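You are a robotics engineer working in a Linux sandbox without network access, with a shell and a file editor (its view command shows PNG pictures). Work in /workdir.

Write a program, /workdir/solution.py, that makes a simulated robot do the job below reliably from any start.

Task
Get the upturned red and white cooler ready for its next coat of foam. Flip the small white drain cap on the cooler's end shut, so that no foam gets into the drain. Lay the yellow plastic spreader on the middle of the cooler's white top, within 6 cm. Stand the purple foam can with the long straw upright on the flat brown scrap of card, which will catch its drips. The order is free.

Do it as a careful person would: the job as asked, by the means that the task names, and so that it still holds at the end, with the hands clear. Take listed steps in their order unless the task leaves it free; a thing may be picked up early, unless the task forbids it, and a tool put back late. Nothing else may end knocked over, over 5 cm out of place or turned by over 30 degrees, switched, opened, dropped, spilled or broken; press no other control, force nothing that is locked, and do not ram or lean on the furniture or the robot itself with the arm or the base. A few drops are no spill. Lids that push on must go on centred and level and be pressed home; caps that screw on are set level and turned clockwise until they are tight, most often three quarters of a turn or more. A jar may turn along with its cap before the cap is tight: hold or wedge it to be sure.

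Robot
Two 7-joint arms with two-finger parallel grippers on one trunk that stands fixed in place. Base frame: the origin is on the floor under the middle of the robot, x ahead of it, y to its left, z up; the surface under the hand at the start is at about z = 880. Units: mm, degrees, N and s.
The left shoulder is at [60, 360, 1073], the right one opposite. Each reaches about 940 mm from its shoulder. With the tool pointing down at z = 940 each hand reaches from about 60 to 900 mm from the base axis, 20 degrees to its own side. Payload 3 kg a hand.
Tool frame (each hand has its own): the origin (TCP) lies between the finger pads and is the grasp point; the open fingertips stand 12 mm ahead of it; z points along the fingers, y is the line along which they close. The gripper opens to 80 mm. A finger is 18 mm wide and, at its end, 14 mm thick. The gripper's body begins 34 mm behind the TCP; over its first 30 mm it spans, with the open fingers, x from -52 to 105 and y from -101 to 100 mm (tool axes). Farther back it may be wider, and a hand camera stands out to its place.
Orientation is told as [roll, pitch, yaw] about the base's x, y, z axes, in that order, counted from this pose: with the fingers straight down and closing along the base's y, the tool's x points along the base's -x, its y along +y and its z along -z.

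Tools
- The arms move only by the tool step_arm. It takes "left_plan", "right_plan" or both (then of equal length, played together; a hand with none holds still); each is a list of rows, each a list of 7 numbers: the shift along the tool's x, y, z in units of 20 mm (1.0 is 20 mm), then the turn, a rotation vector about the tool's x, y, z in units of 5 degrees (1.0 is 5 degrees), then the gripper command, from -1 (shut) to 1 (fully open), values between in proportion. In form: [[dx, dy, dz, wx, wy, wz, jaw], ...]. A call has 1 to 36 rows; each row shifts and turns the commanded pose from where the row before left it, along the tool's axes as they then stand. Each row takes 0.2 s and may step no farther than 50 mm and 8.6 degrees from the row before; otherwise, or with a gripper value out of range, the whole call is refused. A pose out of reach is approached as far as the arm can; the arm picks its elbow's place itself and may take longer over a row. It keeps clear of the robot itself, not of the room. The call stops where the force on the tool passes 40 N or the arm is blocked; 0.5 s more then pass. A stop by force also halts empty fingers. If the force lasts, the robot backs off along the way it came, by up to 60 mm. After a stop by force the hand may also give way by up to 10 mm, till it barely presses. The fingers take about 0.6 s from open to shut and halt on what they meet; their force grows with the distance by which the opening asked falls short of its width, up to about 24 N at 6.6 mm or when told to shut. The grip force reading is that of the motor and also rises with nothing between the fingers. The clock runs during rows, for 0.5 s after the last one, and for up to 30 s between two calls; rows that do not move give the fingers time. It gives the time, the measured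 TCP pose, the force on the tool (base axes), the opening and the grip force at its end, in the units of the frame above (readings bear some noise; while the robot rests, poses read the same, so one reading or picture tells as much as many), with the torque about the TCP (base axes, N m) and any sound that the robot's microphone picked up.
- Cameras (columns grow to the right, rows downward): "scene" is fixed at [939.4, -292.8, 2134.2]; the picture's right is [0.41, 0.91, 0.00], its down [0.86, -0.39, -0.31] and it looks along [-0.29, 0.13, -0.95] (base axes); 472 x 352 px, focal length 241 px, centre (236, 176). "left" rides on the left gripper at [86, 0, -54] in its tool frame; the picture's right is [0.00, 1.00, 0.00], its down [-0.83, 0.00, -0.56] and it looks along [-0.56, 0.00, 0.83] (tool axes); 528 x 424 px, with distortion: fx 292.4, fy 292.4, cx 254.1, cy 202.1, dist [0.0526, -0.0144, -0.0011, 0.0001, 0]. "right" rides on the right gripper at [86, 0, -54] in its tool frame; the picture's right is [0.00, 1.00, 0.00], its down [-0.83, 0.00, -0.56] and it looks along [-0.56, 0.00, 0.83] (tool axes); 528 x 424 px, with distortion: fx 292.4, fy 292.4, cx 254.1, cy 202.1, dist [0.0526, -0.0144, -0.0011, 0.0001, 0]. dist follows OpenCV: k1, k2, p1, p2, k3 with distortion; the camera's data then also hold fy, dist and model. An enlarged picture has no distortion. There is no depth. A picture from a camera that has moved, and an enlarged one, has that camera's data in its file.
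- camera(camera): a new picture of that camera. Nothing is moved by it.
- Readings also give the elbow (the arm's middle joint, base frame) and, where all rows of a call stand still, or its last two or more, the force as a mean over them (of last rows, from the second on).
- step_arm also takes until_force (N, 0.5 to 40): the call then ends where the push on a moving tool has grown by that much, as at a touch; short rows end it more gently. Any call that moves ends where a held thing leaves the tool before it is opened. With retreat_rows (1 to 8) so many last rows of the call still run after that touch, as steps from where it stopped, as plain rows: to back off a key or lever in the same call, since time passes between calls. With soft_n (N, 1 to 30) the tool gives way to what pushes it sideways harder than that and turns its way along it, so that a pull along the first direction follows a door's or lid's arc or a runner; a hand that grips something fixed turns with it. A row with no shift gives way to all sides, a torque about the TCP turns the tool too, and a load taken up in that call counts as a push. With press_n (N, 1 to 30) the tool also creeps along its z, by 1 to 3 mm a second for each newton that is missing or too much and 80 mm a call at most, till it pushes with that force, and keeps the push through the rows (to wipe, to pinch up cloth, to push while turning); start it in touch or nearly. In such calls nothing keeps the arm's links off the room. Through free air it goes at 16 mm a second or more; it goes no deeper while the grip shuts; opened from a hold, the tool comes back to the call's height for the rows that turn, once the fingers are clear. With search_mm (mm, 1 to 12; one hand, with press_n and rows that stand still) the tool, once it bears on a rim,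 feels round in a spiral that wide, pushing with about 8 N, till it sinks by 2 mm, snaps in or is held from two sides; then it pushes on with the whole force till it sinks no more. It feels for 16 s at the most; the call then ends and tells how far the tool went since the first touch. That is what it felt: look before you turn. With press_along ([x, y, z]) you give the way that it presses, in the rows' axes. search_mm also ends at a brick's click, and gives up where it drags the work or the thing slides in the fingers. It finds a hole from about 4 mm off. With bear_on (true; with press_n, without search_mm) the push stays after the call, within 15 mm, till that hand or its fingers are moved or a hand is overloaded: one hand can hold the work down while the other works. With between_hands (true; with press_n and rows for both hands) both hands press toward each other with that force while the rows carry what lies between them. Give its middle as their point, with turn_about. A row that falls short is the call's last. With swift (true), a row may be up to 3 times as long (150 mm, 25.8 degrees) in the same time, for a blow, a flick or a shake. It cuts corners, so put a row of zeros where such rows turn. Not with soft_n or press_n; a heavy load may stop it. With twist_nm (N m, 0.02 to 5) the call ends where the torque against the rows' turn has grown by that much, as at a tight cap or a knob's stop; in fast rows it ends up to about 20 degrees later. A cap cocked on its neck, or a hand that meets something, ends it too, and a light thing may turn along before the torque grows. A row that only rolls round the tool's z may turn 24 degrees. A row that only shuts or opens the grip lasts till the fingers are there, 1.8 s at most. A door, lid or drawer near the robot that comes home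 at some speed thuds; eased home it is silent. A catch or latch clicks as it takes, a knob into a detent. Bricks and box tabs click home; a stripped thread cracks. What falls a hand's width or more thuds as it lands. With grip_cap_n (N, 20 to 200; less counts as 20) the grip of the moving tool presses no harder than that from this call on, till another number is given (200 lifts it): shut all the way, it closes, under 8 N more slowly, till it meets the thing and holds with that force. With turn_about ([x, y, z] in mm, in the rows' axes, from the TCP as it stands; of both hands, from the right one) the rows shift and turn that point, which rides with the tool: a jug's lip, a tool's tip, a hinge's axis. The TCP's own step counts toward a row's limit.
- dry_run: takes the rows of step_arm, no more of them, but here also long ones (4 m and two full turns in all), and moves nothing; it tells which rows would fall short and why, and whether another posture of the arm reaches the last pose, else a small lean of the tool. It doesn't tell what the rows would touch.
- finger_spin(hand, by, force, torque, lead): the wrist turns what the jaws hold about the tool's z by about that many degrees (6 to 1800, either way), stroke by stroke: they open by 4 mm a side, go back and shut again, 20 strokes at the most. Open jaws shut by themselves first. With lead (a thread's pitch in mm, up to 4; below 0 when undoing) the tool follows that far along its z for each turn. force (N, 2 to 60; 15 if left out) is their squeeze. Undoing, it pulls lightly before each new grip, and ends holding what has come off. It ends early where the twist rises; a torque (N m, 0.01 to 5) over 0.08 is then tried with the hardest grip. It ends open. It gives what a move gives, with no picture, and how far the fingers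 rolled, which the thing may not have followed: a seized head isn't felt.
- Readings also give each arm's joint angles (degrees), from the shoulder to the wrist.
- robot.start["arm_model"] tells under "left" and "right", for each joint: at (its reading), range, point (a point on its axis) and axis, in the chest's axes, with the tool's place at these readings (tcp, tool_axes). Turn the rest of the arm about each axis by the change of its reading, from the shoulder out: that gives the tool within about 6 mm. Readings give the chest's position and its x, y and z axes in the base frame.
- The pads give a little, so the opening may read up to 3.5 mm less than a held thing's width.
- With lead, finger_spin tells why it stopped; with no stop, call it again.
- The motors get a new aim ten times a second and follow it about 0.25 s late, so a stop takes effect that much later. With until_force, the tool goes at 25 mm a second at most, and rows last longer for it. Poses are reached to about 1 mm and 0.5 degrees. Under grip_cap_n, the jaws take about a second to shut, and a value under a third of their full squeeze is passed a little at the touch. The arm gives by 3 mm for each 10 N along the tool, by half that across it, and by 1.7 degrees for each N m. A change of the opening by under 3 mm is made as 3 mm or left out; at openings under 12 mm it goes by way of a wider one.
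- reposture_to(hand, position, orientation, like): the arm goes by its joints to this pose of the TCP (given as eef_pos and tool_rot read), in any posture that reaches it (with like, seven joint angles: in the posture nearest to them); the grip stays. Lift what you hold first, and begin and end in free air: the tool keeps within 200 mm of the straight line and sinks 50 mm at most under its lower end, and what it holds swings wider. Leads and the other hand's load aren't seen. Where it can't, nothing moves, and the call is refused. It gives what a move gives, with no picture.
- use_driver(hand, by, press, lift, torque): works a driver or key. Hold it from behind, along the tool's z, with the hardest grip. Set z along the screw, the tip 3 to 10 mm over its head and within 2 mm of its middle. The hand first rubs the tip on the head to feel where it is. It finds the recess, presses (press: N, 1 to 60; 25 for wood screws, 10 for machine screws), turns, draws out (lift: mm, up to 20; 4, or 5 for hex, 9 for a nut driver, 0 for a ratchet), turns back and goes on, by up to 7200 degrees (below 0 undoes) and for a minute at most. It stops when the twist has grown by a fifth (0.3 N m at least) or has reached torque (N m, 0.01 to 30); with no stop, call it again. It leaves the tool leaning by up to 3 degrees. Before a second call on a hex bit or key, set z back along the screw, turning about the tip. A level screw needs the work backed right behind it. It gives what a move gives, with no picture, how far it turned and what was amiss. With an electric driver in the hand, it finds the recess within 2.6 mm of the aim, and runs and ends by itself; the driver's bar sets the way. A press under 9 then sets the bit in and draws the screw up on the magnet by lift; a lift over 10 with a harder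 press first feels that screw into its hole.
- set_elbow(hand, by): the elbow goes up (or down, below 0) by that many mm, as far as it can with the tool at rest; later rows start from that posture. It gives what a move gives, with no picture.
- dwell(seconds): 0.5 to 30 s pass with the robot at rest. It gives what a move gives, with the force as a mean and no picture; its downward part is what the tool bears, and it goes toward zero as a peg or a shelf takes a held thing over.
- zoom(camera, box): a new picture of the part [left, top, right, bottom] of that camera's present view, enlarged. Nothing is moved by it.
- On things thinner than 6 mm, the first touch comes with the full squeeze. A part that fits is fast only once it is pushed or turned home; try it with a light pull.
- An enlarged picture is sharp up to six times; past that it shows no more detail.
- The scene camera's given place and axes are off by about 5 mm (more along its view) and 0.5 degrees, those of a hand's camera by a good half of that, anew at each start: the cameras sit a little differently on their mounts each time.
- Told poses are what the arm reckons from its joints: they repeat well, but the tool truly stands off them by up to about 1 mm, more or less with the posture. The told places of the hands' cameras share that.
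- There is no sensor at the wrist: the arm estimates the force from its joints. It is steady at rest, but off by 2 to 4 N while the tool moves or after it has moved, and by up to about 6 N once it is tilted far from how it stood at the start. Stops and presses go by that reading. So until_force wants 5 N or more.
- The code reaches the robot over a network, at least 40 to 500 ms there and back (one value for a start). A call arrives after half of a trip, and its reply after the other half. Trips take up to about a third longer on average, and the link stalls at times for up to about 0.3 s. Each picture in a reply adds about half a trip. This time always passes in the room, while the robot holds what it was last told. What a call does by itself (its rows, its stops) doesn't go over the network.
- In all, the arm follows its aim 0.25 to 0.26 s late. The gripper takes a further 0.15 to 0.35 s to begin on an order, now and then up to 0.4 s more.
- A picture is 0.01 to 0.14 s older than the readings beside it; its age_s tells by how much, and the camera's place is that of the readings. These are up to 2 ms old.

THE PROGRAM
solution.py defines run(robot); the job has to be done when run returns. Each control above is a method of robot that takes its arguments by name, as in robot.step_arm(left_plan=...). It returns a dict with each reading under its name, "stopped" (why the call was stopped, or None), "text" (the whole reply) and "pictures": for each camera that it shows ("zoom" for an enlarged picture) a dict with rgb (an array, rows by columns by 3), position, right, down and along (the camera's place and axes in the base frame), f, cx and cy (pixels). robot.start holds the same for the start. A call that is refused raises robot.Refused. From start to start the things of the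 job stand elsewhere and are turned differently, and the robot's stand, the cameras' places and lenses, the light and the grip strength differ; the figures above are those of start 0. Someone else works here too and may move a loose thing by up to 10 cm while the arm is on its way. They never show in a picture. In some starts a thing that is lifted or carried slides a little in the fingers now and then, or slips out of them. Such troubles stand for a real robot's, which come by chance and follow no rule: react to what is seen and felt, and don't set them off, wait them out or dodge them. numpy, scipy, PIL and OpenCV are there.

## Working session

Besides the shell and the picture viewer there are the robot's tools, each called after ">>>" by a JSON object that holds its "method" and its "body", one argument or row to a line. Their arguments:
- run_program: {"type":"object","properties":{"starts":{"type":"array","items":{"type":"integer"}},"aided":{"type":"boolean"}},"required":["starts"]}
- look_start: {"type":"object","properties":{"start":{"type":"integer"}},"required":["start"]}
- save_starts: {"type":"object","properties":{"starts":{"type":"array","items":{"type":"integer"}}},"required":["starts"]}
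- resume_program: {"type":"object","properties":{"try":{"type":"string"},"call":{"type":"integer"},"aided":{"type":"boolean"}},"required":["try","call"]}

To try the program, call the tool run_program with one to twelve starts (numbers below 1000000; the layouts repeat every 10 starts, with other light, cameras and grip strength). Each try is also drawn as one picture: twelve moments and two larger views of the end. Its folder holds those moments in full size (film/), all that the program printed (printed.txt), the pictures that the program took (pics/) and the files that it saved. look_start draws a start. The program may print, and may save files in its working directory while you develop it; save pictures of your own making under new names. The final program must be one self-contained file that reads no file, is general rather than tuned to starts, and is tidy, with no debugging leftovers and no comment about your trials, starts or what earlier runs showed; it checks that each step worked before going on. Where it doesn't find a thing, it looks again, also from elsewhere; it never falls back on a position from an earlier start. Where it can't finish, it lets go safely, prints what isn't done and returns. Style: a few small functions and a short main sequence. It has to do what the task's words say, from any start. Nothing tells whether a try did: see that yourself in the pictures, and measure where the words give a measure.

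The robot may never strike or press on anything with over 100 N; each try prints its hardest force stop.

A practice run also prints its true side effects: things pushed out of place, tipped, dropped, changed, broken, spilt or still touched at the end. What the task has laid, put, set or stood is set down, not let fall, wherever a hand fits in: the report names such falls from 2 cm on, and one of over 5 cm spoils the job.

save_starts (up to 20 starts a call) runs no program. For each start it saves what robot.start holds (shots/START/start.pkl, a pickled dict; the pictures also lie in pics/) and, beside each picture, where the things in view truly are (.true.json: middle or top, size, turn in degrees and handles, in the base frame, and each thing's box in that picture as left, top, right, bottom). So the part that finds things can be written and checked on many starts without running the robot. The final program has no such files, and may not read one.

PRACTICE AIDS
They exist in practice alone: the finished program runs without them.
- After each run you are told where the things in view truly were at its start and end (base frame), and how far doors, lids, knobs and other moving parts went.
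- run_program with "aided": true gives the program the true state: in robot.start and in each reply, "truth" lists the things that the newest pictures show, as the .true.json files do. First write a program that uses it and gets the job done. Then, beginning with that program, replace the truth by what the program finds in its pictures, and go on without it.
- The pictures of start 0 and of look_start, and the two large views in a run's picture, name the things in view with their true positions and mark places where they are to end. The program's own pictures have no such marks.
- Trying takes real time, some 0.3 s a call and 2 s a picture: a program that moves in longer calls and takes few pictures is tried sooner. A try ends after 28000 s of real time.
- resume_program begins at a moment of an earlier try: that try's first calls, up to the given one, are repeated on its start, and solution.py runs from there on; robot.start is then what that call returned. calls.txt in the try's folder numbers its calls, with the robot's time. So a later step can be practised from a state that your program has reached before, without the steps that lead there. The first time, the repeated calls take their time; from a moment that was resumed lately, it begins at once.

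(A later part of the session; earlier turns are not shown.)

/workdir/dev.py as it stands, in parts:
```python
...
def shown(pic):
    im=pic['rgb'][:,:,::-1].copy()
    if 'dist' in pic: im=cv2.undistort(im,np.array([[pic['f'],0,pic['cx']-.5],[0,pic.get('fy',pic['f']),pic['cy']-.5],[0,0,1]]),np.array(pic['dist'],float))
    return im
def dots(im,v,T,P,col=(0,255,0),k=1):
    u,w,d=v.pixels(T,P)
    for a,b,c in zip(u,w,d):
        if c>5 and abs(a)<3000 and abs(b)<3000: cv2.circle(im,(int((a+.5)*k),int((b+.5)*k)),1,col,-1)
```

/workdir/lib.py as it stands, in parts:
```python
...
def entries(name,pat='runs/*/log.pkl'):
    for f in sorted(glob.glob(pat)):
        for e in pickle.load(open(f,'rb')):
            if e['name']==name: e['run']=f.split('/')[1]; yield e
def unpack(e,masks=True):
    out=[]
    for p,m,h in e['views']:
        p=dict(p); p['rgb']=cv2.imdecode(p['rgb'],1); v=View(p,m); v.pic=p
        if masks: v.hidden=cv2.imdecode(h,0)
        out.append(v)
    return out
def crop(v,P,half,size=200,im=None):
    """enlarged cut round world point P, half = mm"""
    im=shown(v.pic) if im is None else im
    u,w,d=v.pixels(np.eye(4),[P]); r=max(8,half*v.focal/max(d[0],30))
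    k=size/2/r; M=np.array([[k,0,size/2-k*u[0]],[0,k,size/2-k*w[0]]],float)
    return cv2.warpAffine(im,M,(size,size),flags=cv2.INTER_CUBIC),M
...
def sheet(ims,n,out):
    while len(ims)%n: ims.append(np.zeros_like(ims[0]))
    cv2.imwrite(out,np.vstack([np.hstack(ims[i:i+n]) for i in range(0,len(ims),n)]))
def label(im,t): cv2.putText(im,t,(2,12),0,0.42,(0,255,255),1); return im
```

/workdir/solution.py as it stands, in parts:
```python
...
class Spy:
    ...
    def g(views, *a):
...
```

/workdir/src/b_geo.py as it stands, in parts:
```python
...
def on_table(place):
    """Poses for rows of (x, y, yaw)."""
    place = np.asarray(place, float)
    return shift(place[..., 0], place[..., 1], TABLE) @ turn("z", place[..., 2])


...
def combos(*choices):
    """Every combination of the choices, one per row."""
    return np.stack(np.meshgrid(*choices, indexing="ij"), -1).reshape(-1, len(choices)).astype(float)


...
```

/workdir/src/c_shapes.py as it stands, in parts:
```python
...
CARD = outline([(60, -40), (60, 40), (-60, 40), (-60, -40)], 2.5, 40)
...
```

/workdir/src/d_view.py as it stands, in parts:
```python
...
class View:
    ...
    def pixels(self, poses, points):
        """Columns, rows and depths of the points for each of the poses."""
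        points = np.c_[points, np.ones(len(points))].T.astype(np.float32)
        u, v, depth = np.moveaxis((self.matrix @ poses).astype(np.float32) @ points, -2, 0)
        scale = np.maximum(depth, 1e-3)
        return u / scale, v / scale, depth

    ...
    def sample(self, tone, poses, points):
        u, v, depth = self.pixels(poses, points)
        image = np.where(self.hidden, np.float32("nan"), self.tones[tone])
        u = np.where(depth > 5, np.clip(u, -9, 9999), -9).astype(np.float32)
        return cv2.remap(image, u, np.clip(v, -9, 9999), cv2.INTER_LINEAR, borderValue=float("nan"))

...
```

```bash
cd /workdir && cat src/j_see.py src/k_steps.py src/z_debug.py
```

```text
# ---------------------------------------------------------------- looking

def table_views(job, arms, scene=False, can=True):
    """Fresh views for flat things on the table, with what the cooler and the can hide ruled out."""
    views = [arm.view() for arm in arms] + ([job.scene()] if scene else [])
    for view in views:
        view.hide(carry(on_table(job.cooler), np.r_[COOLER_TOP[0], COOLER_RIM[0], COOLER_FOOT[0]]))
        if can and job.can is not None:
            view.hide(carry(on_table(job.can), np.r_[circle(CAN_RADIUS + 2, 0)[0], circle(CAN_RADIUS + 2, 205)[0]]))
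    return views


def work_area(job):
    """The centre and the half sizes of the table within reach."""
    return np.array((job.cooler[0] - 180, 50)), (230, 640)


def see_cooler(job):
    """Find the cooler, drawing the hands back for a wider view if need be."""
    pictures = job.robot.start["pictures"]
    views = [View(pictures["scene"])] + [arm.view(pictures[arm.side]) for arm in job.arms]
    for _ in range(4):
        place, fit = find_cooler(views)
        if fit > 0.08:
            job.cooler = find_cooler(views[1:], place)[0]
            job.drain = on_table(job.cooler) @ DRAIN
            return
        for arm in job.arms:
            arm.move(shift(x=-30, z=30) @ arm.pose)
        views = [job.scene()] + [arm.view() for arm in job.arms]
    raise Trouble("the cooler wasn't found")


def seek(job, spot, name, last):
    """Call spot(job) till it finds its thing, looking in between at its last place and along the table."""
    centre, span = work_area(job)
    for attempt in range(8):
        near = last is not None and attempt % 2 == 0
        target = last[:2] if near else centre + (-100, (0.5, -0.5, 0, 0.8)[attempt // 2] * span[1])
        job.look_at((*target, TABLE + 60), (job.random.uniform(-20, 50) if attempt else 30, 45, 480), (25, 8, 70))
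        if spot(job):
            return
    raise Trouble(f"the {name} wasn't found")


def spot_can(job, arms=None, span=None):
    views = [arm.view() for arm in arms or job.arms]
    place, fit = find_can(views, *(work_area(job) if span is None else (job.can, span)))
    yaw, straw_fit = find_straw(views, place)
    unmoved = job.can is not None and np.linalg.norm(place - job.can[:2]) < 10
    if fit < 0.3 or (straw_fit < 0.3 and not unmoved):
        return False
    job.can = np.r_[place, job.can[2] if straw_fit < 0.3 else yaw]
    return True


def spot_card(job, span=None):
    place, fit = find_card(table_views(job, job.arms), *(work_area(job) if span is None else (job.card, span)))
    if fit > 0.25:
        job.card = place
    return fit > 0.25


def spot_spreader(job, arms=None, span=None):
    views = table_views(job, arms or job.arms, scene=arms is None)
    place, fit = find_spreader(views, *(work_area(job) if span is None else (job.spreader, span)))
    if fit > 0.3:
        job.spreader = place
    return fit > 0.3


# ---------------------------------------------------------------- the three steps

def close_in(job, arm, route, options, stages, spot):
    """Go along the first legs of a route, looking again at each and following the thing if it has moved."""
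    for stage in stages:
        for _ in range(4):
            if not spot():
                raise Trouble("it is out of sight")
            legs = route(options)
            job.check(arm, legs[stage:])
            goal = legs[stage].poses[0]
            if np.linalg.norm((goal - arm.pose)[:3, 3]) < 6 and np.linalg.norm(twist(goal, arm.pose)) < 0.1:
                return legs
            arm.move(goal, step=25)
            if stage != stages[-1]:
                break
    raise Trouble("it keeps moving")


def touch_down(arm, height):
    """Lower the hand till it, or what it holds, bears on something; that is expected at this height."""
    for _ in range(2):
        arm.move(shift(z=height - 10 - arm.pose[2, 3]) @ arm.pose, step=2, until_force=6)
        if arm.pose[2, 3] < height + 4:
            return


def holds(arm, width):
    if abs(arm.width - width) > 10:
        raise Trouble("it isn't in the fingers")


def cap_is_shut(job):
    for _ in range(3):
        target, yaw = job.drain[:3, 3], job.cooler[2]
        views = [job.look_at(target, (yaw, elevation, 190), spread).view()
                 for elevation, spread in ((30, (20, 10, 20)), (82, (40, 6, 20)))]
        drain, angle, fit = find_drain(views, job.drain)
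        if fit > 0.15:
            job.drain, job.cap_angle = drain, angle
            return angle < 7
    raise Trouble("the drain wasn't found")


def shut_cap(job):
    """Sweep the cap round its hinge with the edge of the shut fingers."""
    arc = carry(turn("z", -np.linspace(135, 8, 68)), [(-7, -26, 0)])[:, 0]
    path = np.r_[[(-80, 42, 50), (-70, 42, 0), (-12, 42, 0)], arc, arc[-1] + [(5, 0, 0), (-60, 0, 0), (-60, 0, 50)]]

    def route(options, path=path[[0, 2, 20, 40, -4, -1]]):
        pitch, yaw = options.T
        hand = turn("z", job.cooler[2] + yaw) @ turn("y", -pitch) @ DOWN @ shift(9, 14, -12)
        return [Leg(shift(*place) @ hand, job.fixtures(drain=index == 0), 0 if index else 80)
                for index, place in enumerate(carry(job.drain, path))]

    arm, options = job.begin(route, (56, 0), (12, 20))
    _, ready, beside, *sweep, pressed, clear, above = (leg.poses[0] for leg in route(options, path))
    arm.grip(0)
    try:
        arm.move(ready, beside, step=15)
        arm.move(sweep[0], step=2, until_force=18)
        arm.move(*sweep[1:], step=2.5, until_force=18)
        if "click" not in arm.reply["text"]:
            arm.move(pressed, step=0.5, until_force=7)
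    finally:
        arm.move(clear, above, step=15)
        arm.grip(80)


def spreader_is_laid(job):
    views = [job.scene()] + [arm.view() for arm in job.arms]
    place, fit = find_spreader(views, job.cooler, (200, 300), COOLER_HEIGHT)
    if fit > 0.3:
        job.spreader = place
        return np.linalg.norm(place[:2] - job.cooler[:2]) < 45
    if not spot_spreader(job):
        seek(job, spot_spreader, "spreader", job.spreader)
    return False


def lay_spreader(job):
    """Take the spreader by its handle from above, and lay it on the middle of the cooler."""
    def route(options):
        along, across, tilt, flip, yaw, short = options.T
        tips = 12 * np.cos(np.radians(tilt)) + 9 * np.abs(np.sin(np.radians(tilt)))
        hold = shift(along, 0, tips) @ turn("z", 180 * (flip > 0)) @ DOWN @ turn("y", tilt)
        take = on_table(job.spreader) @ shift(y=across) @ hold
        put = shift(job.cooler[0] - short, job.cooler[1], TABLE + COOLER_HEIGHT) @ turn("z", yaw) @ hold
        path = [(shift(z=380) @ take, 80), (shift(z=150) @ take, 80), (shift(z=30) @ take, 80), (take, 80),
                (shift(z=350) @ take, 30), (shift(z=30) @ put, 30), (put, 30), (put @ shift(z=-90), 80)]
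        return [Leg(poses, job.fixtures(), width, lands=index > 0) for index, (poses, width) in enumerate(path)]

    arm, options = job.begin(route, (-10, 0, 8, 0, 0, 12), (10, 14, 35, 1, 180, 16))
    try:
        legs = close_in(job, arm, route, options, (1, 2), lambda: spot_spreader(job, [arm], (130, 130)))
        take, lifted, over, put = (leg.poses[0] for leg in legs[3:7])
        touch_down(arm, take[2, 3])
        arm.grip(0)
        holds(arm, 27)
        arm.move(lifted, step=25)
        holds(arm, 27)
        arm.move(over, step=25)
        holds(arm, 27)
        touch_down(arm, put[2, 3])
    finally:
        arm.grip(80)
        if arm.pose[2, 3] < TABLE + COOLER_HEIGHT:
            arm.move(shift(z=TABLE + 390 - arm.pose[2, 3]) @ arm.pose)
        else:
            arm.move(arm.pose @ shift(z=-90))


def can_is_on_card(job):
    seek(job, spot_can, "can", job.can)
    if not spot_card(job):
        seek(job, spot_card, "card", job.card)
    return np.linalg.norm(job.can[:2] - job.card[:2]) < 15


def stand_can(job):
    """Take the can from the side with a level hand, and stand it on the middle of the card."""
    def route(options):
        azimuth, back, swing = options.T
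        hold = turn("y", 90) @ turn("z", 180) @ shift(z=-5)
        take = shift(*job.can[:2], TABLE + 150) @ turn("z", azimuth) @ hold
        put = shift(*job.card[:2], TABLE + 153) @ turn("z", azimuth + swing) @ hold
        load = placed(np.linalg.inv(take) @ on_table(job.can), CAN)
        head = placed(on_table(job.can), CAN_HEAD)
        whole, free, behind = job.fixtures(), job.fixtures(can=CAN[:0]), shift(z=-back)
        return [Leg(shift(z=260) @ take @ behind @ turn("y", -30), whole), Leg(take @ behind, whole),
                Leg(take @ shift(z=-50), np.r_[free, head]), Leg(take, np.r_[free, head]),
                Leg(shift(z=25) @ take, free, 66, load), Leg(shift(z=22) @ put, free, 66, load), Leg(put, free, 80, load),
                Leg(put @ behind, free), Leg(shift(z=260) @ put @ behind @ turn("y", -30), free)]

    arm, options = job.begin(route, (20, 115, 0), (130, 35, 120))
    behind = shift(z=-options[0, 1])
    way_out = [arm.pose]
    try:
        legs = close_in(job, arm, route, options, (1, 2), lambda: spot_can(job, None, (130, 130)))
        take, lifted, over, put = (leg.poses[0] for leg in legs[3:7])
        arm.move(take, step=12)
        arm.grip(0)
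        holds(arm, 64)
        arm.move(lifted, over, step=12)
        holds(arm, 64)
        touch_down(arm, put[2, 3])
        job.can = np.r_[job.card[:2], job.can[2] + options[0, 2]]
    finally:
        arm.grip(80)
        back = arm.pose @ behind
        arm.move(back, step=15)
        arm.move(shift(z=260) @ back @ turn("y", -30))


STEPS = (("shut the drain cap", cap_is_shut, shut_cap),
         ("lay the spreader on the cooler", spreader_is_laid, lay_spreader),
         ("stand the can on the card", can_is_on_card, stand_can))


def see_to(job, is_done, do):
    """Do a step till the pictures show that it is done; False if that never comes."""
    for attempts_left in range(5, -1, -1):
        try:
            if is_done(job):
                return True
            if attempts_left:
                do(job)
        except (Trouble, job.robot.Refused) as trouble:
            print(f"{do.__name__}: {trouble}")
    return False


def run(robot):
    job = Job(robot)
    see_cooler(job)
    seek(job, spot_can, "can", None)
    undone = [name for name, is_done, do in STEPS if not see_to(job, is_done, do)]
    print("Not done: " + "; ".join(undone) if undone else "All done.")


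# ================================================================ DEBUG
import pickle, time, traceback
np.set_printoptions(suppress=True, precision=1, linewidth=200)
OVERRIDE = set("@OVERRIDE@".split(","))
TRUTH, LOG, T0 = {}, [], time.time()
NOW = {"t": 0, "n": 0}
wrap = lambda a, m=360: (a + m / 2) % m - m / 2
OUT = __import__("sys").stdout if __import__("sys").argv[0].endswith("fake.py") else open("log.txt", "w")
def say(*a): print(f"[{NOW['n']:3d} {NOW['t']:6.1f}]", *a, flush=True, file=OUT)
def note(reply):
    NOW["t"] = reply.get("t", NOW["t"])
    tr = reply.get("truth") or []
    for t in (tr if isinstance(tr, list) else tr["things"]):
        old = TRUTH.get(t["name"])
        if t["name"] in ("drain cap", "plastic spreader", "steel-belted cooler", "expanding foam can", "scrap card") and old and (np.abs(np.subtract(old["centre"], t["centre"])).max() > 1.5 or old.get("now") != t.get("now")):
            say("   TRUTH", t["name"], old["centre"], "->", t["centre"], t.get("yaw"), t.get("tilt"), t.get("now"))
        TRUTH[t["name"]] = t
class Spy:
    def __init__(s, r): s.r, s.start, s.Refused = r, r.start, r.Refused; note(r.start)
    def __getattr__(s, name):
        def call(**kw):
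            NOW["n"] += 1
            try: reply = getattr(s.r, name)(**kw)
            except s.Refused as e: say("REFUSED", name, str(e)[:200]); raise
            note(reply)
            if name in ("step_arm", "reposture_to"):
                h = kw.get("hand") or ("left" if "left_plan" in kw else "right")
                heard = [l for l in reply["text"].split("\n") if l.startswith("heard")]
                more = f"dq {np.abs(np.subtract(kw['like'], reply[h + '_joint angles'])).max():.0f}" if name == "reposture_to" else f"rows {len(kw[h + '_plan'])}"
                say(name[:4], h[0], reply[h + "_eef_pos"], "F", reply[h + "_ft_force"], "w", reply[h + "_width"], more, (reply["stopped"] or "")[:70], *heard)
            return reply
        return call
_vinit = View.__init__
def vinit(s, picture, mount_error=0.0):
    _vinit(s, picture, mount_error); s.raw = (dict(picture), mount_error)
View.__init__ = vinit
def pack(v):
    p = dict(v.raw[0]); p["rgb"] = cv2.imencode(".png", np.asarray(p["rgb"], np.uint8))[1]
    return p, v.raw[1], cv2.imencode(".png", v.hidden)[1]
def wrapped(name, thing, conv):
    f = globals()[name]
    def g(views, *a):
        t0 = time.time(); out = f(views, *a); t = TRUTH.get(thing)
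        LOG.append(dict(name=name, views=[pack(v) for v in views], args=a, out=out, truth=dict(TRUTH), n=NOW["n"]))
        want = conv(t, *a) if t else None
        if name == "find_drain":
            say(name, out[0][:3, 3], round(out[1], 1), f"fit {out[2]:.2f}", "err", want and ((np.linalg.inv(want[0]) @ out[0])[:3, 3], round(out[1] - want[1], 1)))
        else:
            err = None
            if want:
                err = np.atleast_1d(out[0] - want[0]).astype(float)
                if len(err) != 2: err[-1] = wrap(err[-1], 180 if name == "find_card" else 360)
            say(name, len(views), np.array(out[0]), f"fit {out[1]:.2f}", "err", err, f"{time.time() - t0:.1f}s")
        return want if want and name[5:] in OVERRIDE else out
    globals()[name] = g
wrapped("find_cooler", "steel-belted cooler", lambda t, *a: (np.r_[np.add(t["centre"][:2], (1, -4)), t["yaw"] - 90], 1.0))
wrapped("find_drain", "drain cap", lambda t, near: (shift(*(t["pivot"] - near[:3, 3])) @ near, t["now"], 1.0))
wrapped("find_spreader", "plastic spreader", lambda t, c, s, h=0: (np.r_[t["centre"][:2], t["yaw"]], float(abs(t["centre"][2] - TABLE - h) < 30)))
wrapped("find_card", "scrap card", lambda t, *a: (np.r_[t["centre"][:2], t["yaw"]], 1.0))
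wrapped("find_can", "expanding foam can", lambda t, *a: (np.array(t["centre"][:2]), 1.0))
wrapped("find_straw", "expanding foam can", lambda t, *a: (t["yaw"] + 180, 1.0))
_best = Job.best
def best(s, arm, route, ideal, spread, count):
    t0 = time.time(); r = _best(s, arm, route, ideal, spread, count)
    room = r and s.rate(arm, route(r[0]), r[1][None], -99)[1]
    say("plan", route.__qualname__.split(".<")[0], arm.side, *(r or ["NONE"]), "room", room, f"{time.time() - t0:.1f}s")
    return r
Job.best = best
_run = run
_trouble = Trouble.__init__
def trouble(s, *a): say("TROUBLE", *a); _trouble(s, *a)
Trouble.__init__ = trouble
def run(robot):
    try: _run(Spy(robot))
    except Exception: traceback.print_exc(file=__import__("sys").stdout)
    finally:
        say("real", round(time.time() - T0))
        if LOG: pickle.dump(LOG, open("log.pkl", "wb"))
```

```bash
cd /workdir && cat lib.py dev.py t16.py fake.py; ls runs; nproc; free -g
```

```text
import glob,sys,time
for f in sorted(glob.glob('/workdir/src/[a-y]_*.py')): exec(compile(open(f).read(),f,'exec'))
from dev import *
np.set_printoptions(suppress=True,precision=1,linewidth=200)
wrap=lambda a,m=360:(a+m/2)%m-m/2
def entries(name,pat='runs/*/log.pkl'):
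    for f in sorted(glob.glob(pat)):
        for e in pickle.load(open(f,'rb')):
            if e['name']==name: e['run']=f.split('/')[1]; yield e
def unpack(e,masks=True):
    out=[]
    for p,m,h in e['views']:
        p=dict(p); p['rgb']=cv2.imdecode(p['rgb'],1); v=View(p,m); v.pic=p
        if masks: v.hidden=cv2.imdecode(h,0)
        out.append(v)
    return out
def crop(v,P,half,size=200,im=None):
    """enlarged cut round world point P, half = mm"""
    im=shown(v.pic) if im is None else im
    u,w,d=v.pixels(np.eye(4),[P]); r=max(8,half*v.focal/max(d[0],30))
    k=size/2/r; M=np.array([[k,0,size/2-k*u[0]],[0,k,size/2-k*w[0]]],float)
    return cv2.warpAffine(im,M,(size,size),flags=cv2.INTER_CUBIC),M
def mark(im,M,v,T,P,col=(0,255,0)):
    u,w,d=v.pixels(T,P)
    for a,b,c in zip(u,w,d):
        x,y=M@(a,b,1)
        if c>5 and abs(x)<3000 and abs(y)<3000: cv2.circle(im,(int(round(x)),int(round(y))),1,col,-1)
def sheet(ims,n,out):
    while len(ims)%n: ims.append(np.zeros_like(ims[0]))
    cv2.imwrite(out,np.vstack([np.hstack(ims[i:i+n]) for i in range(0,len(ims),n)]))
def label(im,t): cv2.putText(im,t,(2,12),0,0.42,(0,255,255),1); return im
import json,cv2,numpy as np,pickle,glob
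def load(f):
    f=f[:-4] if f.endswith('.png') else f
    p={k:(np.array(v) if isinstance(v,list) else v) for k,v in json.load(open(f+'.json')).items()}
    p['rgb']=cv2.imread(f+'.png')[:,:,::-1].copy(); return p
def ray(p,uv):
    uv=np.atleast_2d(np.array(uv,float))
    xy=np.stack([(uv[:,0]-p['cx'])/p['f'],(uv[:,1]-p['cy'])/p.get('fy',p['f'])],-1)
    if 'dist' in p: xy=cv2.undistortPoints(xy[:,None],np.eye(3),np.array(p['dist'],float))[:,0]
    d=p['along']+xy[:,:1]*p['right']+xy[:,1:]*p['down']; return d/np.linalg.norm(d,axis=1,keepdims=True)
def tri(obs):
    A=np.zeros((3,3));b=np.zeros(3)
    for p,uv in obs:
        d=ray(p,uv)[0];M=np.eye(3)-np.outer(d,d);A+=M;b+=M@p['position']
    X=np.linalg.solve(A,b)
    return X,[round(float(np.linalg.norm(np.cross(ray(p,uv)[0],X-p['position']))),1) for p,uv in obs]
def onz(p,uv,z):
    d=ray(p,uv); return p['position']+d*((z-p['position'][2])/d[:,2:])
def start_truth(s):
    T={}
    for c in ['scene','left','right']:
        for t in json.load(open(f'/workdir/shots/{s}/pics/000_{c}.true.json'))['things']: T.setdefault(t['name'],t)
    return T
def tool(d,h):
    from scipy.spatial.transform import Rotation
    T=np.eye(4);T[:3,:3]=Rotation.from_euler('xyz',d[h+'_tool_rot'],degrees=True).as_matrix();T=T@np.diag([-1.,1,-1,1]);T[:3,3]=d[h+'_eef_pos'];return T
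def shown(pic):
    im=pic['rgb'][:,:,::-1].copy()
    if 'dist' in pic: im=cv2.undistort(im,np.array([[pic['f'],0,pic['cx']-.5],[0,pic.get('fy',pic['f']),pic['cy']-.5],[0,0,1]]),np.array(pic['dist'],float))
    return im
def dots(im,v,T,P,col=(0,255,0),k=1):
    u,w,d=v.pixels(T,P)
    for a,b,c in zip(u,w,d):
        if c>5 and abs(a)<3000 and abs(b)<3000: cv2.circle(im,(int((a+.5)*k),int((b+.5)*k)),1,col,-1)
from lib import *
ims=[]
for e in entries('find_can','runs/009_start10[1258]/log.pkl'):
    t=e['truth']['expanding foam can']; V=unpack(e)
    for i,v in enumerate(V):
        if i==1 and e['n']>10: continue
        im,M=crop(v,(*t['centre'][:2],1020),190 if np.linalg.norm(v.eye[:2]-t['centre'][:2])>200 or v.eye[2]>1200 else 130,260)
        ims.append(label(im,f"{e['run'][-3:]} {e['n']} {'rl'[i]} {e['out'][1]:.2f}"))
print(len(ims)); sheet(ims,7,'view/g.png')
"""kinematic stand-in for the robot, for testing the planning offline"""
import sys,pickle,numpy as np,io,contextlib
src=''.join(open(f).read() for f in sorted(__import__('glob').glob('/workdir/src/*_*.py'))).replace('@OVERRIDE@','')
exec(compile(src,'sol','exec'))
from dev import start_truth
class Fake:
    class Refused(Exception): pass
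    def __init__(s,n,jit=0,seed=0):
        s.start=pickle.load(open(f'/workdir/shots/{n}/start.pkl','rb')); tr=start_truth(n); r=np.random.default_rng(seed)
        s.m={h:ArmModel(s.start,h) for h in('left','right')}; s.q={h:np.array(s.start[h+'_joint angles']) for h in s.m}; s.w={h:80. for h in s.m}
        g=lambda k,o=0:np.r_[tr[k]['centre'][:2],tr[k]['yaw']+o].astype(float)
        s.cooler=g('steel-belted cooler',-90)+(1,-4,0); s.P=dict(spreader=g('plastic spreader'),can=g('expanding foam can',180),card=g('scrap card'))
        room=Room(); room.cooler=s.cooler
        while jit:
            P={k:v+np.r_[r.uniform(-jit,jit,2),r.uniform(-180,180)] for k,v in s.P.items()}
            pts=dict(spreader=carry(on_table(P['spreader']),SPREADER[0]),card=carry(on_table(P['card']),CARD[0]),can=carry(on_table(P['can']),circle(33,100)[0]))
            ok=all(v[:,0].min()>s.cooler[0]-355 and room.cooler_gap(np.c_[v,np.zeros(len(v))])>(15 if k!='can' else 35) for k,v in pts.items())
            if ok and np.linalg.norm((P['can']-P['card'])[:2])>100 and room.cooler_gap(placed(on_table(P['card']),CAN_BODY))>10 and room.cooler_gap(placed(on_table(P['can']),CAN))>10: s.P=P;break
        s.cap=132.; s.top=False; s.held=None; s.calls=0
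    def T(s,h): return s.m[h].frames(s.q[h][None])[0][0]
    def reply(s,stopped=None):
        d=dict(stopped=stopped,text='',pictures=s.start['pictures'],t=0); s.calls+=1
        for h in s.m:
            T=s.T(h); d[h+'_eef_pos']=T[:3,3].round(1).tolist(); d[h+'_tool_rot']=Rotation.from_matrix((T@DOWN)[:3,:3]).as_euler('xyz',degrees=True).tolist()
            d[h+'_joint angles']=s.q[h].tolist(); d[h+'_width']=s.w[h]; d[h+'_ft_force']=[0,0,0]
        return d
    def camera(s,camera): return s.reply()
    def reposture_to(s,hand,position,orientation,like): s.q[hand]=np.array(like); return s.reply()
    def step_arm(s,left_plan=None,right_plan=None,until_force=None,**k):
        h='left' if left_plan else 'right'; T=s.T(h)
        for r in left_plan or right_plan:
            D=shift(*np.array(r[:3])*20); D[:3,:3]=Rotation.from_rotvec(np.array(r[3:6])*5,degrees=True).as_matrix(); T=T@D
            assert np.linalg.norm(r[:3])<=2.5 and np.linalg.norm(r[3:6])*5<=8.6
            q,miss=s.m[h].solve(T[None],s.q[h][None],4); s.q[h]=q[0]
            w=(r[6]+1)*40
            if w<5 and s.w[h]>70:
                for k,wd in(('spreader',27),('can',64)):
                    L=on_table(s.P[k])
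                    if np.linalg.norm((T-L)[:2,3])<50 and T[2,3]<1080: s.held=(k,np.linalg.inv(T)@L,wd)
            if w>40 and s.held:
                L=T@s.held[1]; s.P[s.held[0]]=np.r_[L[:2,3],np.degrees(np.arctan2(L[1,0],L[0,0]))]; s.top|=s.held[0]=='spreader' and L[2,3]>1100; s.held=None
            s.w[h]=s.held[2] if s.held else w
            if until_force and w<5 and not s.held: s.cap=0.
            if until_force and (T[2,3]<893 or s.held and (T@s.held[1])[2,3]<(883 if s.held[0]=='can' else 1194)): return s.reply('touch')
        return s.reply()
def trial(n,jit=0,seed=0):
    f=Fake(n,jit,seed); G=globals()
    G['find_cooler']=lambda *a:(f.cooler,1); G['find_mount_error']=lambda *a:np.zeros(3)
    G['find_drain']=lambda v,near:(on_table(f.cooler)@DRAIN,f.cap,1)
    G['find_spreader']=lambda v,c,s,h=0:(f.P['spreader'],float((h>0)==f.top))
    G['find_card']=lambda *a:(f.P['card'],1); G['find_can']=lambda *a:(f.P['can'][:2],1); G['find_straw']=lambda *a:(f.P['can'][2],1)
    print('=====',n,seed,f.cooler,f.P); run(f)
if __name__=='__main__':
    jit=int(sys.argv[1])
    for a in sys.argv[2:]: trial(int(a)%10,jit,int(a))
002_start2
003_start0
004_start0
005_start0
006_start0
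006_start3
007_start0
008_start0
008_start3
009_start100
009_start101
009_start102
009_start103
009_start104
009_start105
009_start106
009_start107
009_start108
009_start109
2
               total        used        free      shared  buff/cache   available
Mem:               3           0           3           0           0           3
Swap:              0           0           0
```

```bash
cd /workdir && grep -h "find_card" runs/009*/log.txt runs/008*/log.txt; cat > t17.py <<'E'
from lib import *
ims=[]
for e in entries('find_card'):
    t=e['truth']['scrap card']; V=unpack(e)
    c=e['truth']['expanding foam can']['centre']
    if np.linalg.norm(np.subtract(c,t['centre'])[:2])>20: continue
    for i,v in enumerate(V):
        im,M=crop(v,t['centre'],130,230)
        ims.append(label(im,f"{e['run'][-3:]} {e['n']} {'rl'[i]} {e['out'][1]:.2f}"))
print(len(ims)); sheet(ims[:36],6,'view/g.png')
E
python t17.py
```

```text
[ 57  109.2] find_card 2 [530.  236.5 -82. ] fit 0.45 err [ 0.  -0.5 -1. ] 2.2s
[ 79  140.7] find_card 2 [528.4 235.5 -82.2] fit 0.46 err [-1.6 -1.5 -1.2] 1.9s
[103  176.4] find_card 2 [732.5 174.4  22.2] fit 0.43 err [202.5 -62.6 -76.8] 0.9s
[ 55  108.2] find_card 2 [516.4 319.1  86.9] fit 0.50 err [ 0.4  0.1 -2.1] 1.3s
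[ 79  143.9] find_card 2 [447.7 136.8 -90. ] fit 0.44 err [ -68.3 -182.2    1. ] 0.8s
[ 70  122.2] find_card 2 [608.6 160.3 -81.7] fit 0.66 err [-0.4 -0.7 -0.7] 1.0s
[ 92  154.8] find_card 2 [776.4 126.5   7.3] fit 0.39 err [167.4 -34.5  88.3] 0.6s
[ 59  117.6] find_card 2 [489.6 219.5 -66.8] fit 0.44 err [-1.4 -1.5  0.2] 1.7s
[ 81  153.3] find_card 2 [542.2  38.  -84.7] fit 0.43 err [  51.2 -183.   -17.7] 0.7s
[ 53  100.8] find_card 2 [680.1 137.4 -10.2] fit 0.40 err [136.1 -17.6  -2.2] 1.5s
[ 77  139.2] find_card 2 [704.2 132.9  11.4] fit 0.40 err [160.2 -22.1  19.4] 2.2s
[ 54  106.8] find_card 2 [349.8 127.5  86.5] fit 0.44 err [ -32.2 -105.5  -63.5] 0.5s
[ 76  143.5] find_card 2 [346.8 136.1  88.2] fit 0.38 err [-35.2 -96.9 -61.8] 0.7s
[ 52  107.2] find_card 2 [606.7 245.8  23.1] fit 0.43 err [222.7  28.8 -86.9] 2.1s
[ 76  147.0] find_card 2 [600.6 238.1  11.7] fit 0.38 err [216.6  21.1  81.7] 1.0s
[ 53   99.5] find_card 2 [596.2 281.1   9.4] fit 0.44 err [183.2   4.1  10.4] 1.3s
[ 75  133.7] find_card 2 [436.5 150.5  -5. ] fit 0.48 err [  23.5 -126.5   -4. ] 1.3s
[ 67  139.6] find_card 2 [536.4 300.    4.2] fit 0.40 err [-1.6  5.  -0.8] 0.6s
[ 91  186.5] find_card 2 [500.   92.7 -90. ] fit 0.42 err [ -38.  -202.3   85. ] 0.6s
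[ 56  124.4] find_card 2 [431.7 320.8 -41.8] fit 0.48 err [-2.3  2.8 -1.8] 1.9s
[ 77  164.8] find_card 2 [435.5 156.8 -14. ] fit 0.43 err [   1.5 -161.2   26. ] 0.9s
24grep: runs/008*/log.txt: No such file or directory
```

View /workdir/view/g.png

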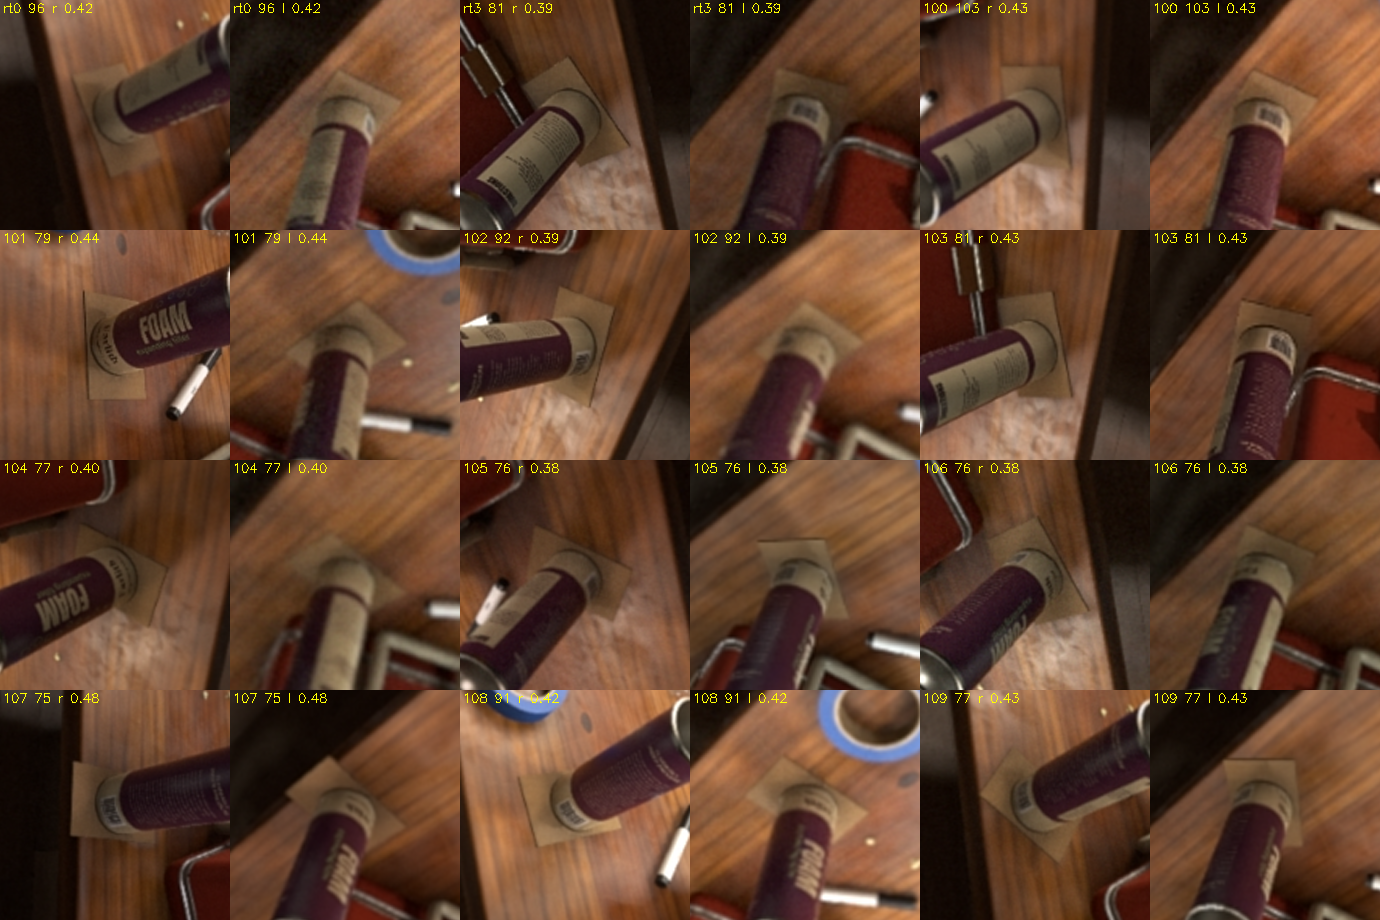

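```bash
cd /workdir && cat > t17.py <<'E'
from lib import *
ims=[]
for e in entries('find_card','runs/009_start10[4-7]/log.pkl'):
    t=e['truth']['scrap card']; V=unpack(e)
    c=e['truth']['expanding foam can']['centre']
    if np.linalg.norm(np.subtract(c,t['centre'])[:2])<20: continue
    for i,v in enumerate(V):
        im=shown(v.pic)
        dots(im,v,on_table(e['out'][0]),CARD[0],(0,0,255)); dots(im,v,on_table([*t['centre'][:2],t['yaw']]),CARD[0][::4]*(1.2,1.3,1),(0,255,0))
        ims.append(label(im,f"{e['run'][-3:]} {e['n']} {'rl'[i]} {e['out'][1]:.2f}"))
print(len(ims)); sheet(ims[0::2]+ims[1::2],4,'view/g.png')
E
python t17.py
```

```text
8
```

View /workdir/view/g.png

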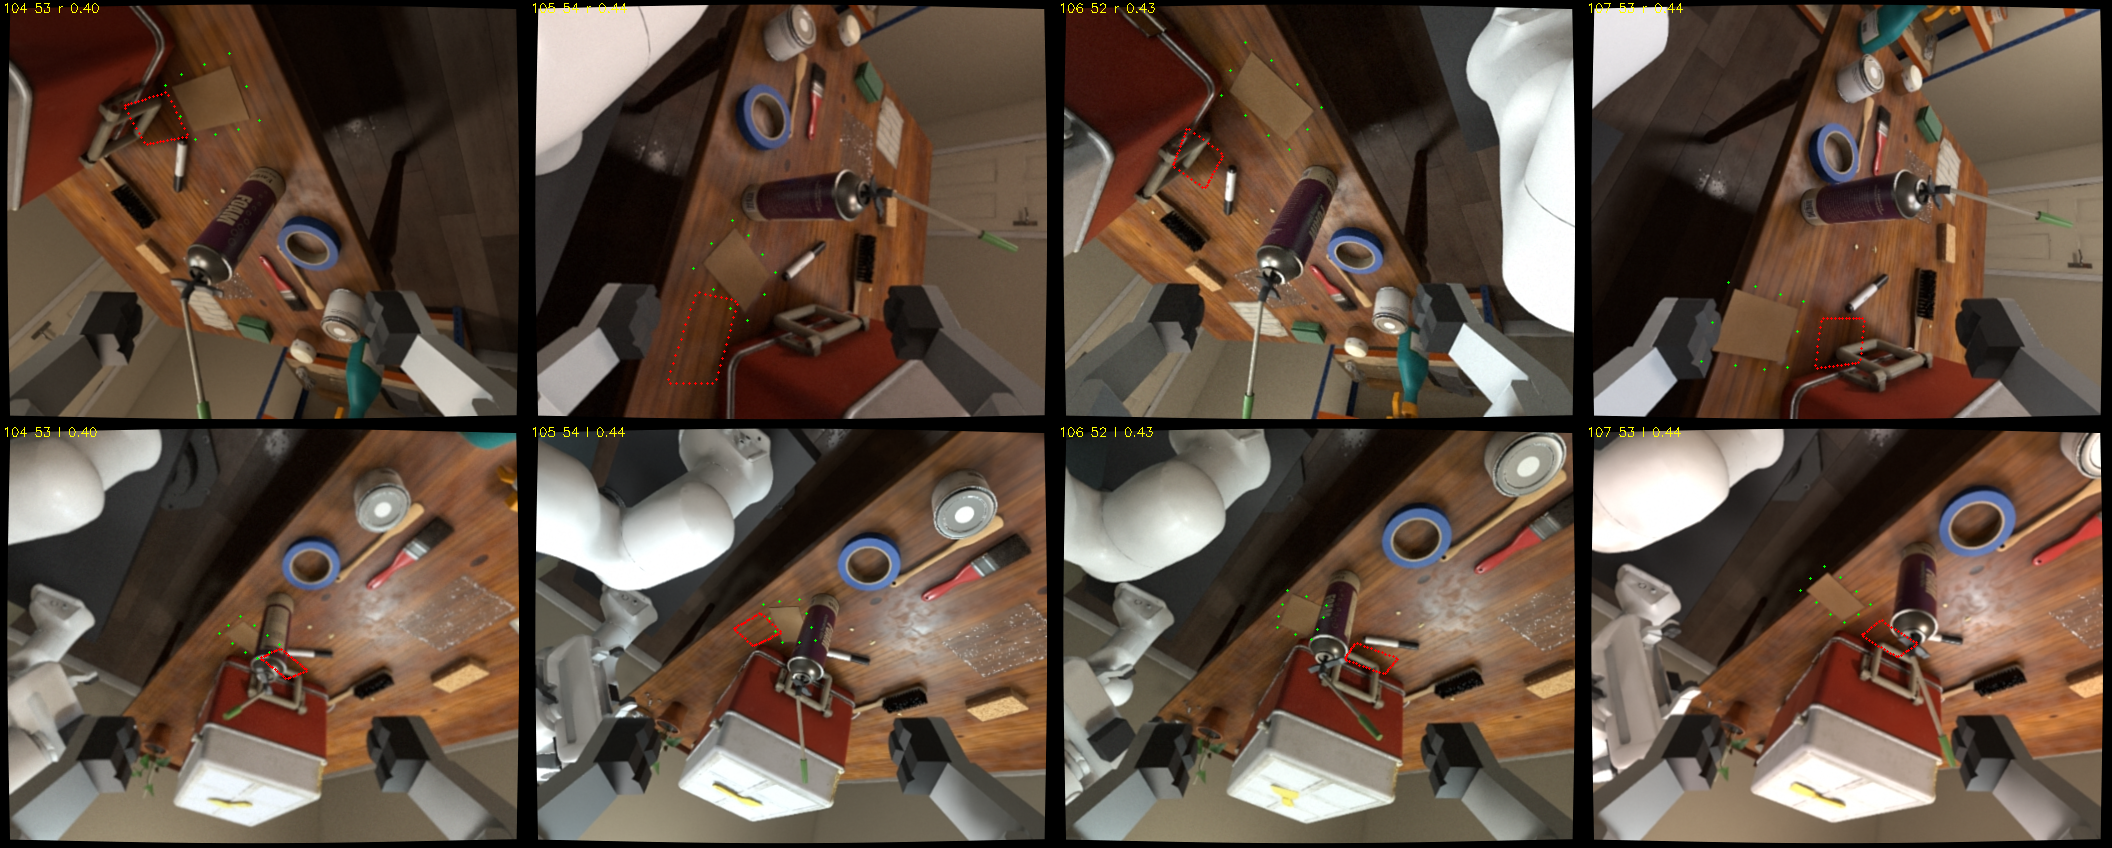

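```bash
cd /workdir && cat > t18.py <<'E'
from lib import *
def rect(v,img,pose,half=(130,110),k=1.0):
    xs=np.arange(-half[0],half[0],1/k); ys=np.arange(-half[1],half[1],1/k)
    P=np.c_[combos(ys,xs)[:,::-1],np.full(len(xs)*len(ys),2.5)]
    u,w,d=v.pixels(pose,P)
    return cv2.remap(img,u.reshape(len(ys),-1),w.reshape(len(ys),-1),cv2.INTER_LINEAR)
if __name__=='__main__':
  ims=[]
  for e in entries('find_card'):
    t=e['truth']['scrap card']; V=unpack(e)
    c=e['truth']['expanding foam can']['centre']
    if np.linalg.norm(np.subtract(c,t['centre'])[:2])<20: continue
    T=on_table([*t['centre'][:2],t['yaw']])
    inner=np.c_[combos(np.linspace(-50,50,11),np.linspace(-30,30,7)),np.full(77,2.5)]
    outer=CARD[0]+CARD[1]*10
    for i,v in enumerate(V):
        s=f"{e['run'][-3:]} {'rl'[i]} "
        for tone in ('red','yellow','light','green'):
            a,b=v.sample(tone,T[None],inner)[0],v.sample(tone,T[None],outer)[0]
            s+=f" | {tone} {np.nanmedian(a):5.2f}±{np.nanstd(a):.2f} out {np.nanmedian(b):5.2f}±{np.nanstd(b):.2f}"
        print(s)
        if len(ims)<48:
          ims.append(label(rect(v,shown(v.pic),T,k=0.8),s[:6]))
          for tone,lo,hi in (('red',0.1,0.7),('green',-0.3,0.3)):
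            ims.append(cv2.cvtColor(np.clip((rect(v,v.tones[tone],T,k=0.8)-lo)/(hi-lo)*255,0,255).astype(np.uint8),cv2.COLOR_GRAY2BGR))
  sheet(ims,6,'view/g.png')
E
python t18.py
```

```text
rt0 r  | red  0.30±0.01 out  0.41±0.05 | yellow  0.36±0.02 out  0.39±0.15 | light  4.64±0.15 out  4.27±0.19 | green  0.07±0.01 out -0.03±0.10
rt0 l  | red  0.25±0.02 out  0.39±0.02 | yellow  0.34±0.02 out  0.36±0.06 | light  4.81±0.14 out  4.45±0.10 | green  0.09±0.02 out -0.03±0.05
rt3 r  | red  0.27±0.01 out  0.47±0.24 | yellow  0.39±0.03 out  0.50±0.10 | light  4.52±0.12 out  4.04±0.57 | green  0.11±0.02 out  0.05±0.29
rt3 l  | red  0.28±0.01 out  0.40±0.02 | yellow  0.40±0.02 out  0.36±0.04 | light  4.67±0.05 out  4.34±0.06 | green  0.11±0.02 out -0.05±0.04
100 r  | red  0.26±0.02 out  0.42±0.06 | yellow  0.35±0.01 out  0.39±0.17 | light  4.85±0.17 out  4.49±0.17 | green  0.08±0.02 out -0.03±0.11
100 l  | red  0.32±0.02 out  0.45±0.03 | yellow  0.40±0.02 out  0.41±0.05 | light  4.84±0.14 out  4.46±0.11 | green  0.09±0.02 out -0.03±0.04
100 r  | red  0.28±0.02 out  0.40±0.05 | yellow  0.36±0.02 out  0.38±0.13 | light  4.63±0.14 out  4.32±0.19 | green  0.08±0.01 out -0.03±0.09
100 l  | red  0.33±0.02 out  0.45±0.03 | yellow  0.41±0.02 out  0.42±0.06 | light  4.62±0.12 out  4.32±0.12 | green  0.08±0.02 out -0.02±0.04
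101 r  | red  0.28±0.00 out  0.47±0.04 | yellow  0.38±0.01 out  0.36±0.05 | light  4.90±0.01 out  4.49±0.13 | green  0.09±0.01 out -0.13±0.06
101 l  | red  0.24±0.01 out  0.39±0.03 | yellow  0.36±0.01 out  0.35±0.09 | light  4.98±0.02 out  4.66±0.10 | green  0.12±0.01 out -0.08±0.08
102 r  | red  0.28±0.02 out  0.41±0.10 | yellow  0.41±0.02 out  0.34±0.16 | light  4.94±0.08 out  4.67±0.27 | green  0.14±0.01 out -0.03±0.09
102 l  | red  0.25±0.01 out  0.42±0.02 | yellow  0.39±0.02 out  0.47±0.03 | light  4.87±0.04 out  4.60±0.05 | green  0.13±0.01 out  0.04±0.02
103 r  | red  0.29±0.01 out  0.48±0.18 | yellow  0.40±0.03 out  0.54±0.12 | light  4.59±0.12 out  4.11±0.48 | green  0.11±0.01 out  0.08±0.24
103 l  | red  0.34±0.01 out  0.44±0.02 | yellow  0.43±0.01 out  0.38±0.04 | light  4.57±0.05 out  4.27±0.08 | green  0.09±0.01 out -0.07±0.04
104 r  | red  0.33±0.01 out  0.50±0.09 | yellow  0.46±0.02 out  0.51±0.17 | light  4.42±0.10 out  4.05±0.38 | green  0.13±0.01 out  0.02±0.11
104 l  | red  0.27±0.01 out  0.42±0.03 | yellow  0.40±0.02 out  0.48±0.04 | light  4.63±0.07 out  4.33±0.24 | green  0.12±0.01 out  0.07±0.03
105 r  | red  0.34±0.02 out  0.46±0.09 | yellow  0.39±0.03 out  0.43±0.20 | light  4.39±0.10 out  4.11±0.29 | green  0.06±0.01 out -0.07±0.15
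105 l  | red  0.21±0.02 out  0.34±0.03 | yellow  0.33±0.02 out  0.38±0.05 | light  4.74±0.09 out  4.43±0.14 | green  0.12±0.01 out  0.04±0.03
106 r  | red  0.26±0.01 out  0.40±0.06 | yellow  0.38±0.02 out  0.42±0.13 | light  4.60±0.05 out  4.27±0.27 | green  0.12±0.01 out  0.04±0.08
106 l  | red  0.25±0.01 out  0.35±0.05 | yellow  0.40±0.01 out  0.38±0.07 | light  4.58±0.04 out  4.32±0.18 | green  0.16±0.01 out  0.02±0.06
107 r  | red  0.30±0.01 out  0.46±0.07 | yellow  0.36±0.01 out  0.41±0.18 | light  4.50±0.03 out  4.23±0.37 | green  0.05±0.01 out -0.03±0.12
107 l  | red  0.33±0.01 out  0.46±0.03 | yellow  0.39±0.01 out  0.43±0.08 | light  4.68±0.03 out  4.40±0.68 | green  0.06±0.01 out -0.03±0.06
108 r  | red  0.24±0.01 out  0.29±0.04 | yellow  0.38±0.01 out  0.27±0.04 | light  5.08±0.02 out  5.01±0.09 | green  0.13±0.01 out -0.02±0.03
108 l  | red  0.25±0.01 out  0.41±0.03 | yellow  0.36±0.01 out  0.41±0.09 | light  5.02±0.03 out  4.66±0.11 | green  0.11±0.01 out -0.03±0.08
109 r  | red  0.29±0.01 out  0.45±0.05 | yellow  0.42±0.02 out  0.47±0.13 | light  4.54±0.04 out  4.22±0.27 | green  0.13±0.01 out  0.04±0.10
109 l  | red  0.28±0.01 out  0.41±0.06 | yellow  0.40±0.02 out  0.42±0.10 | light  4.62±0.04 out  4.36±0.27 | green  0.12±0.01 out -0.01±0.06
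```

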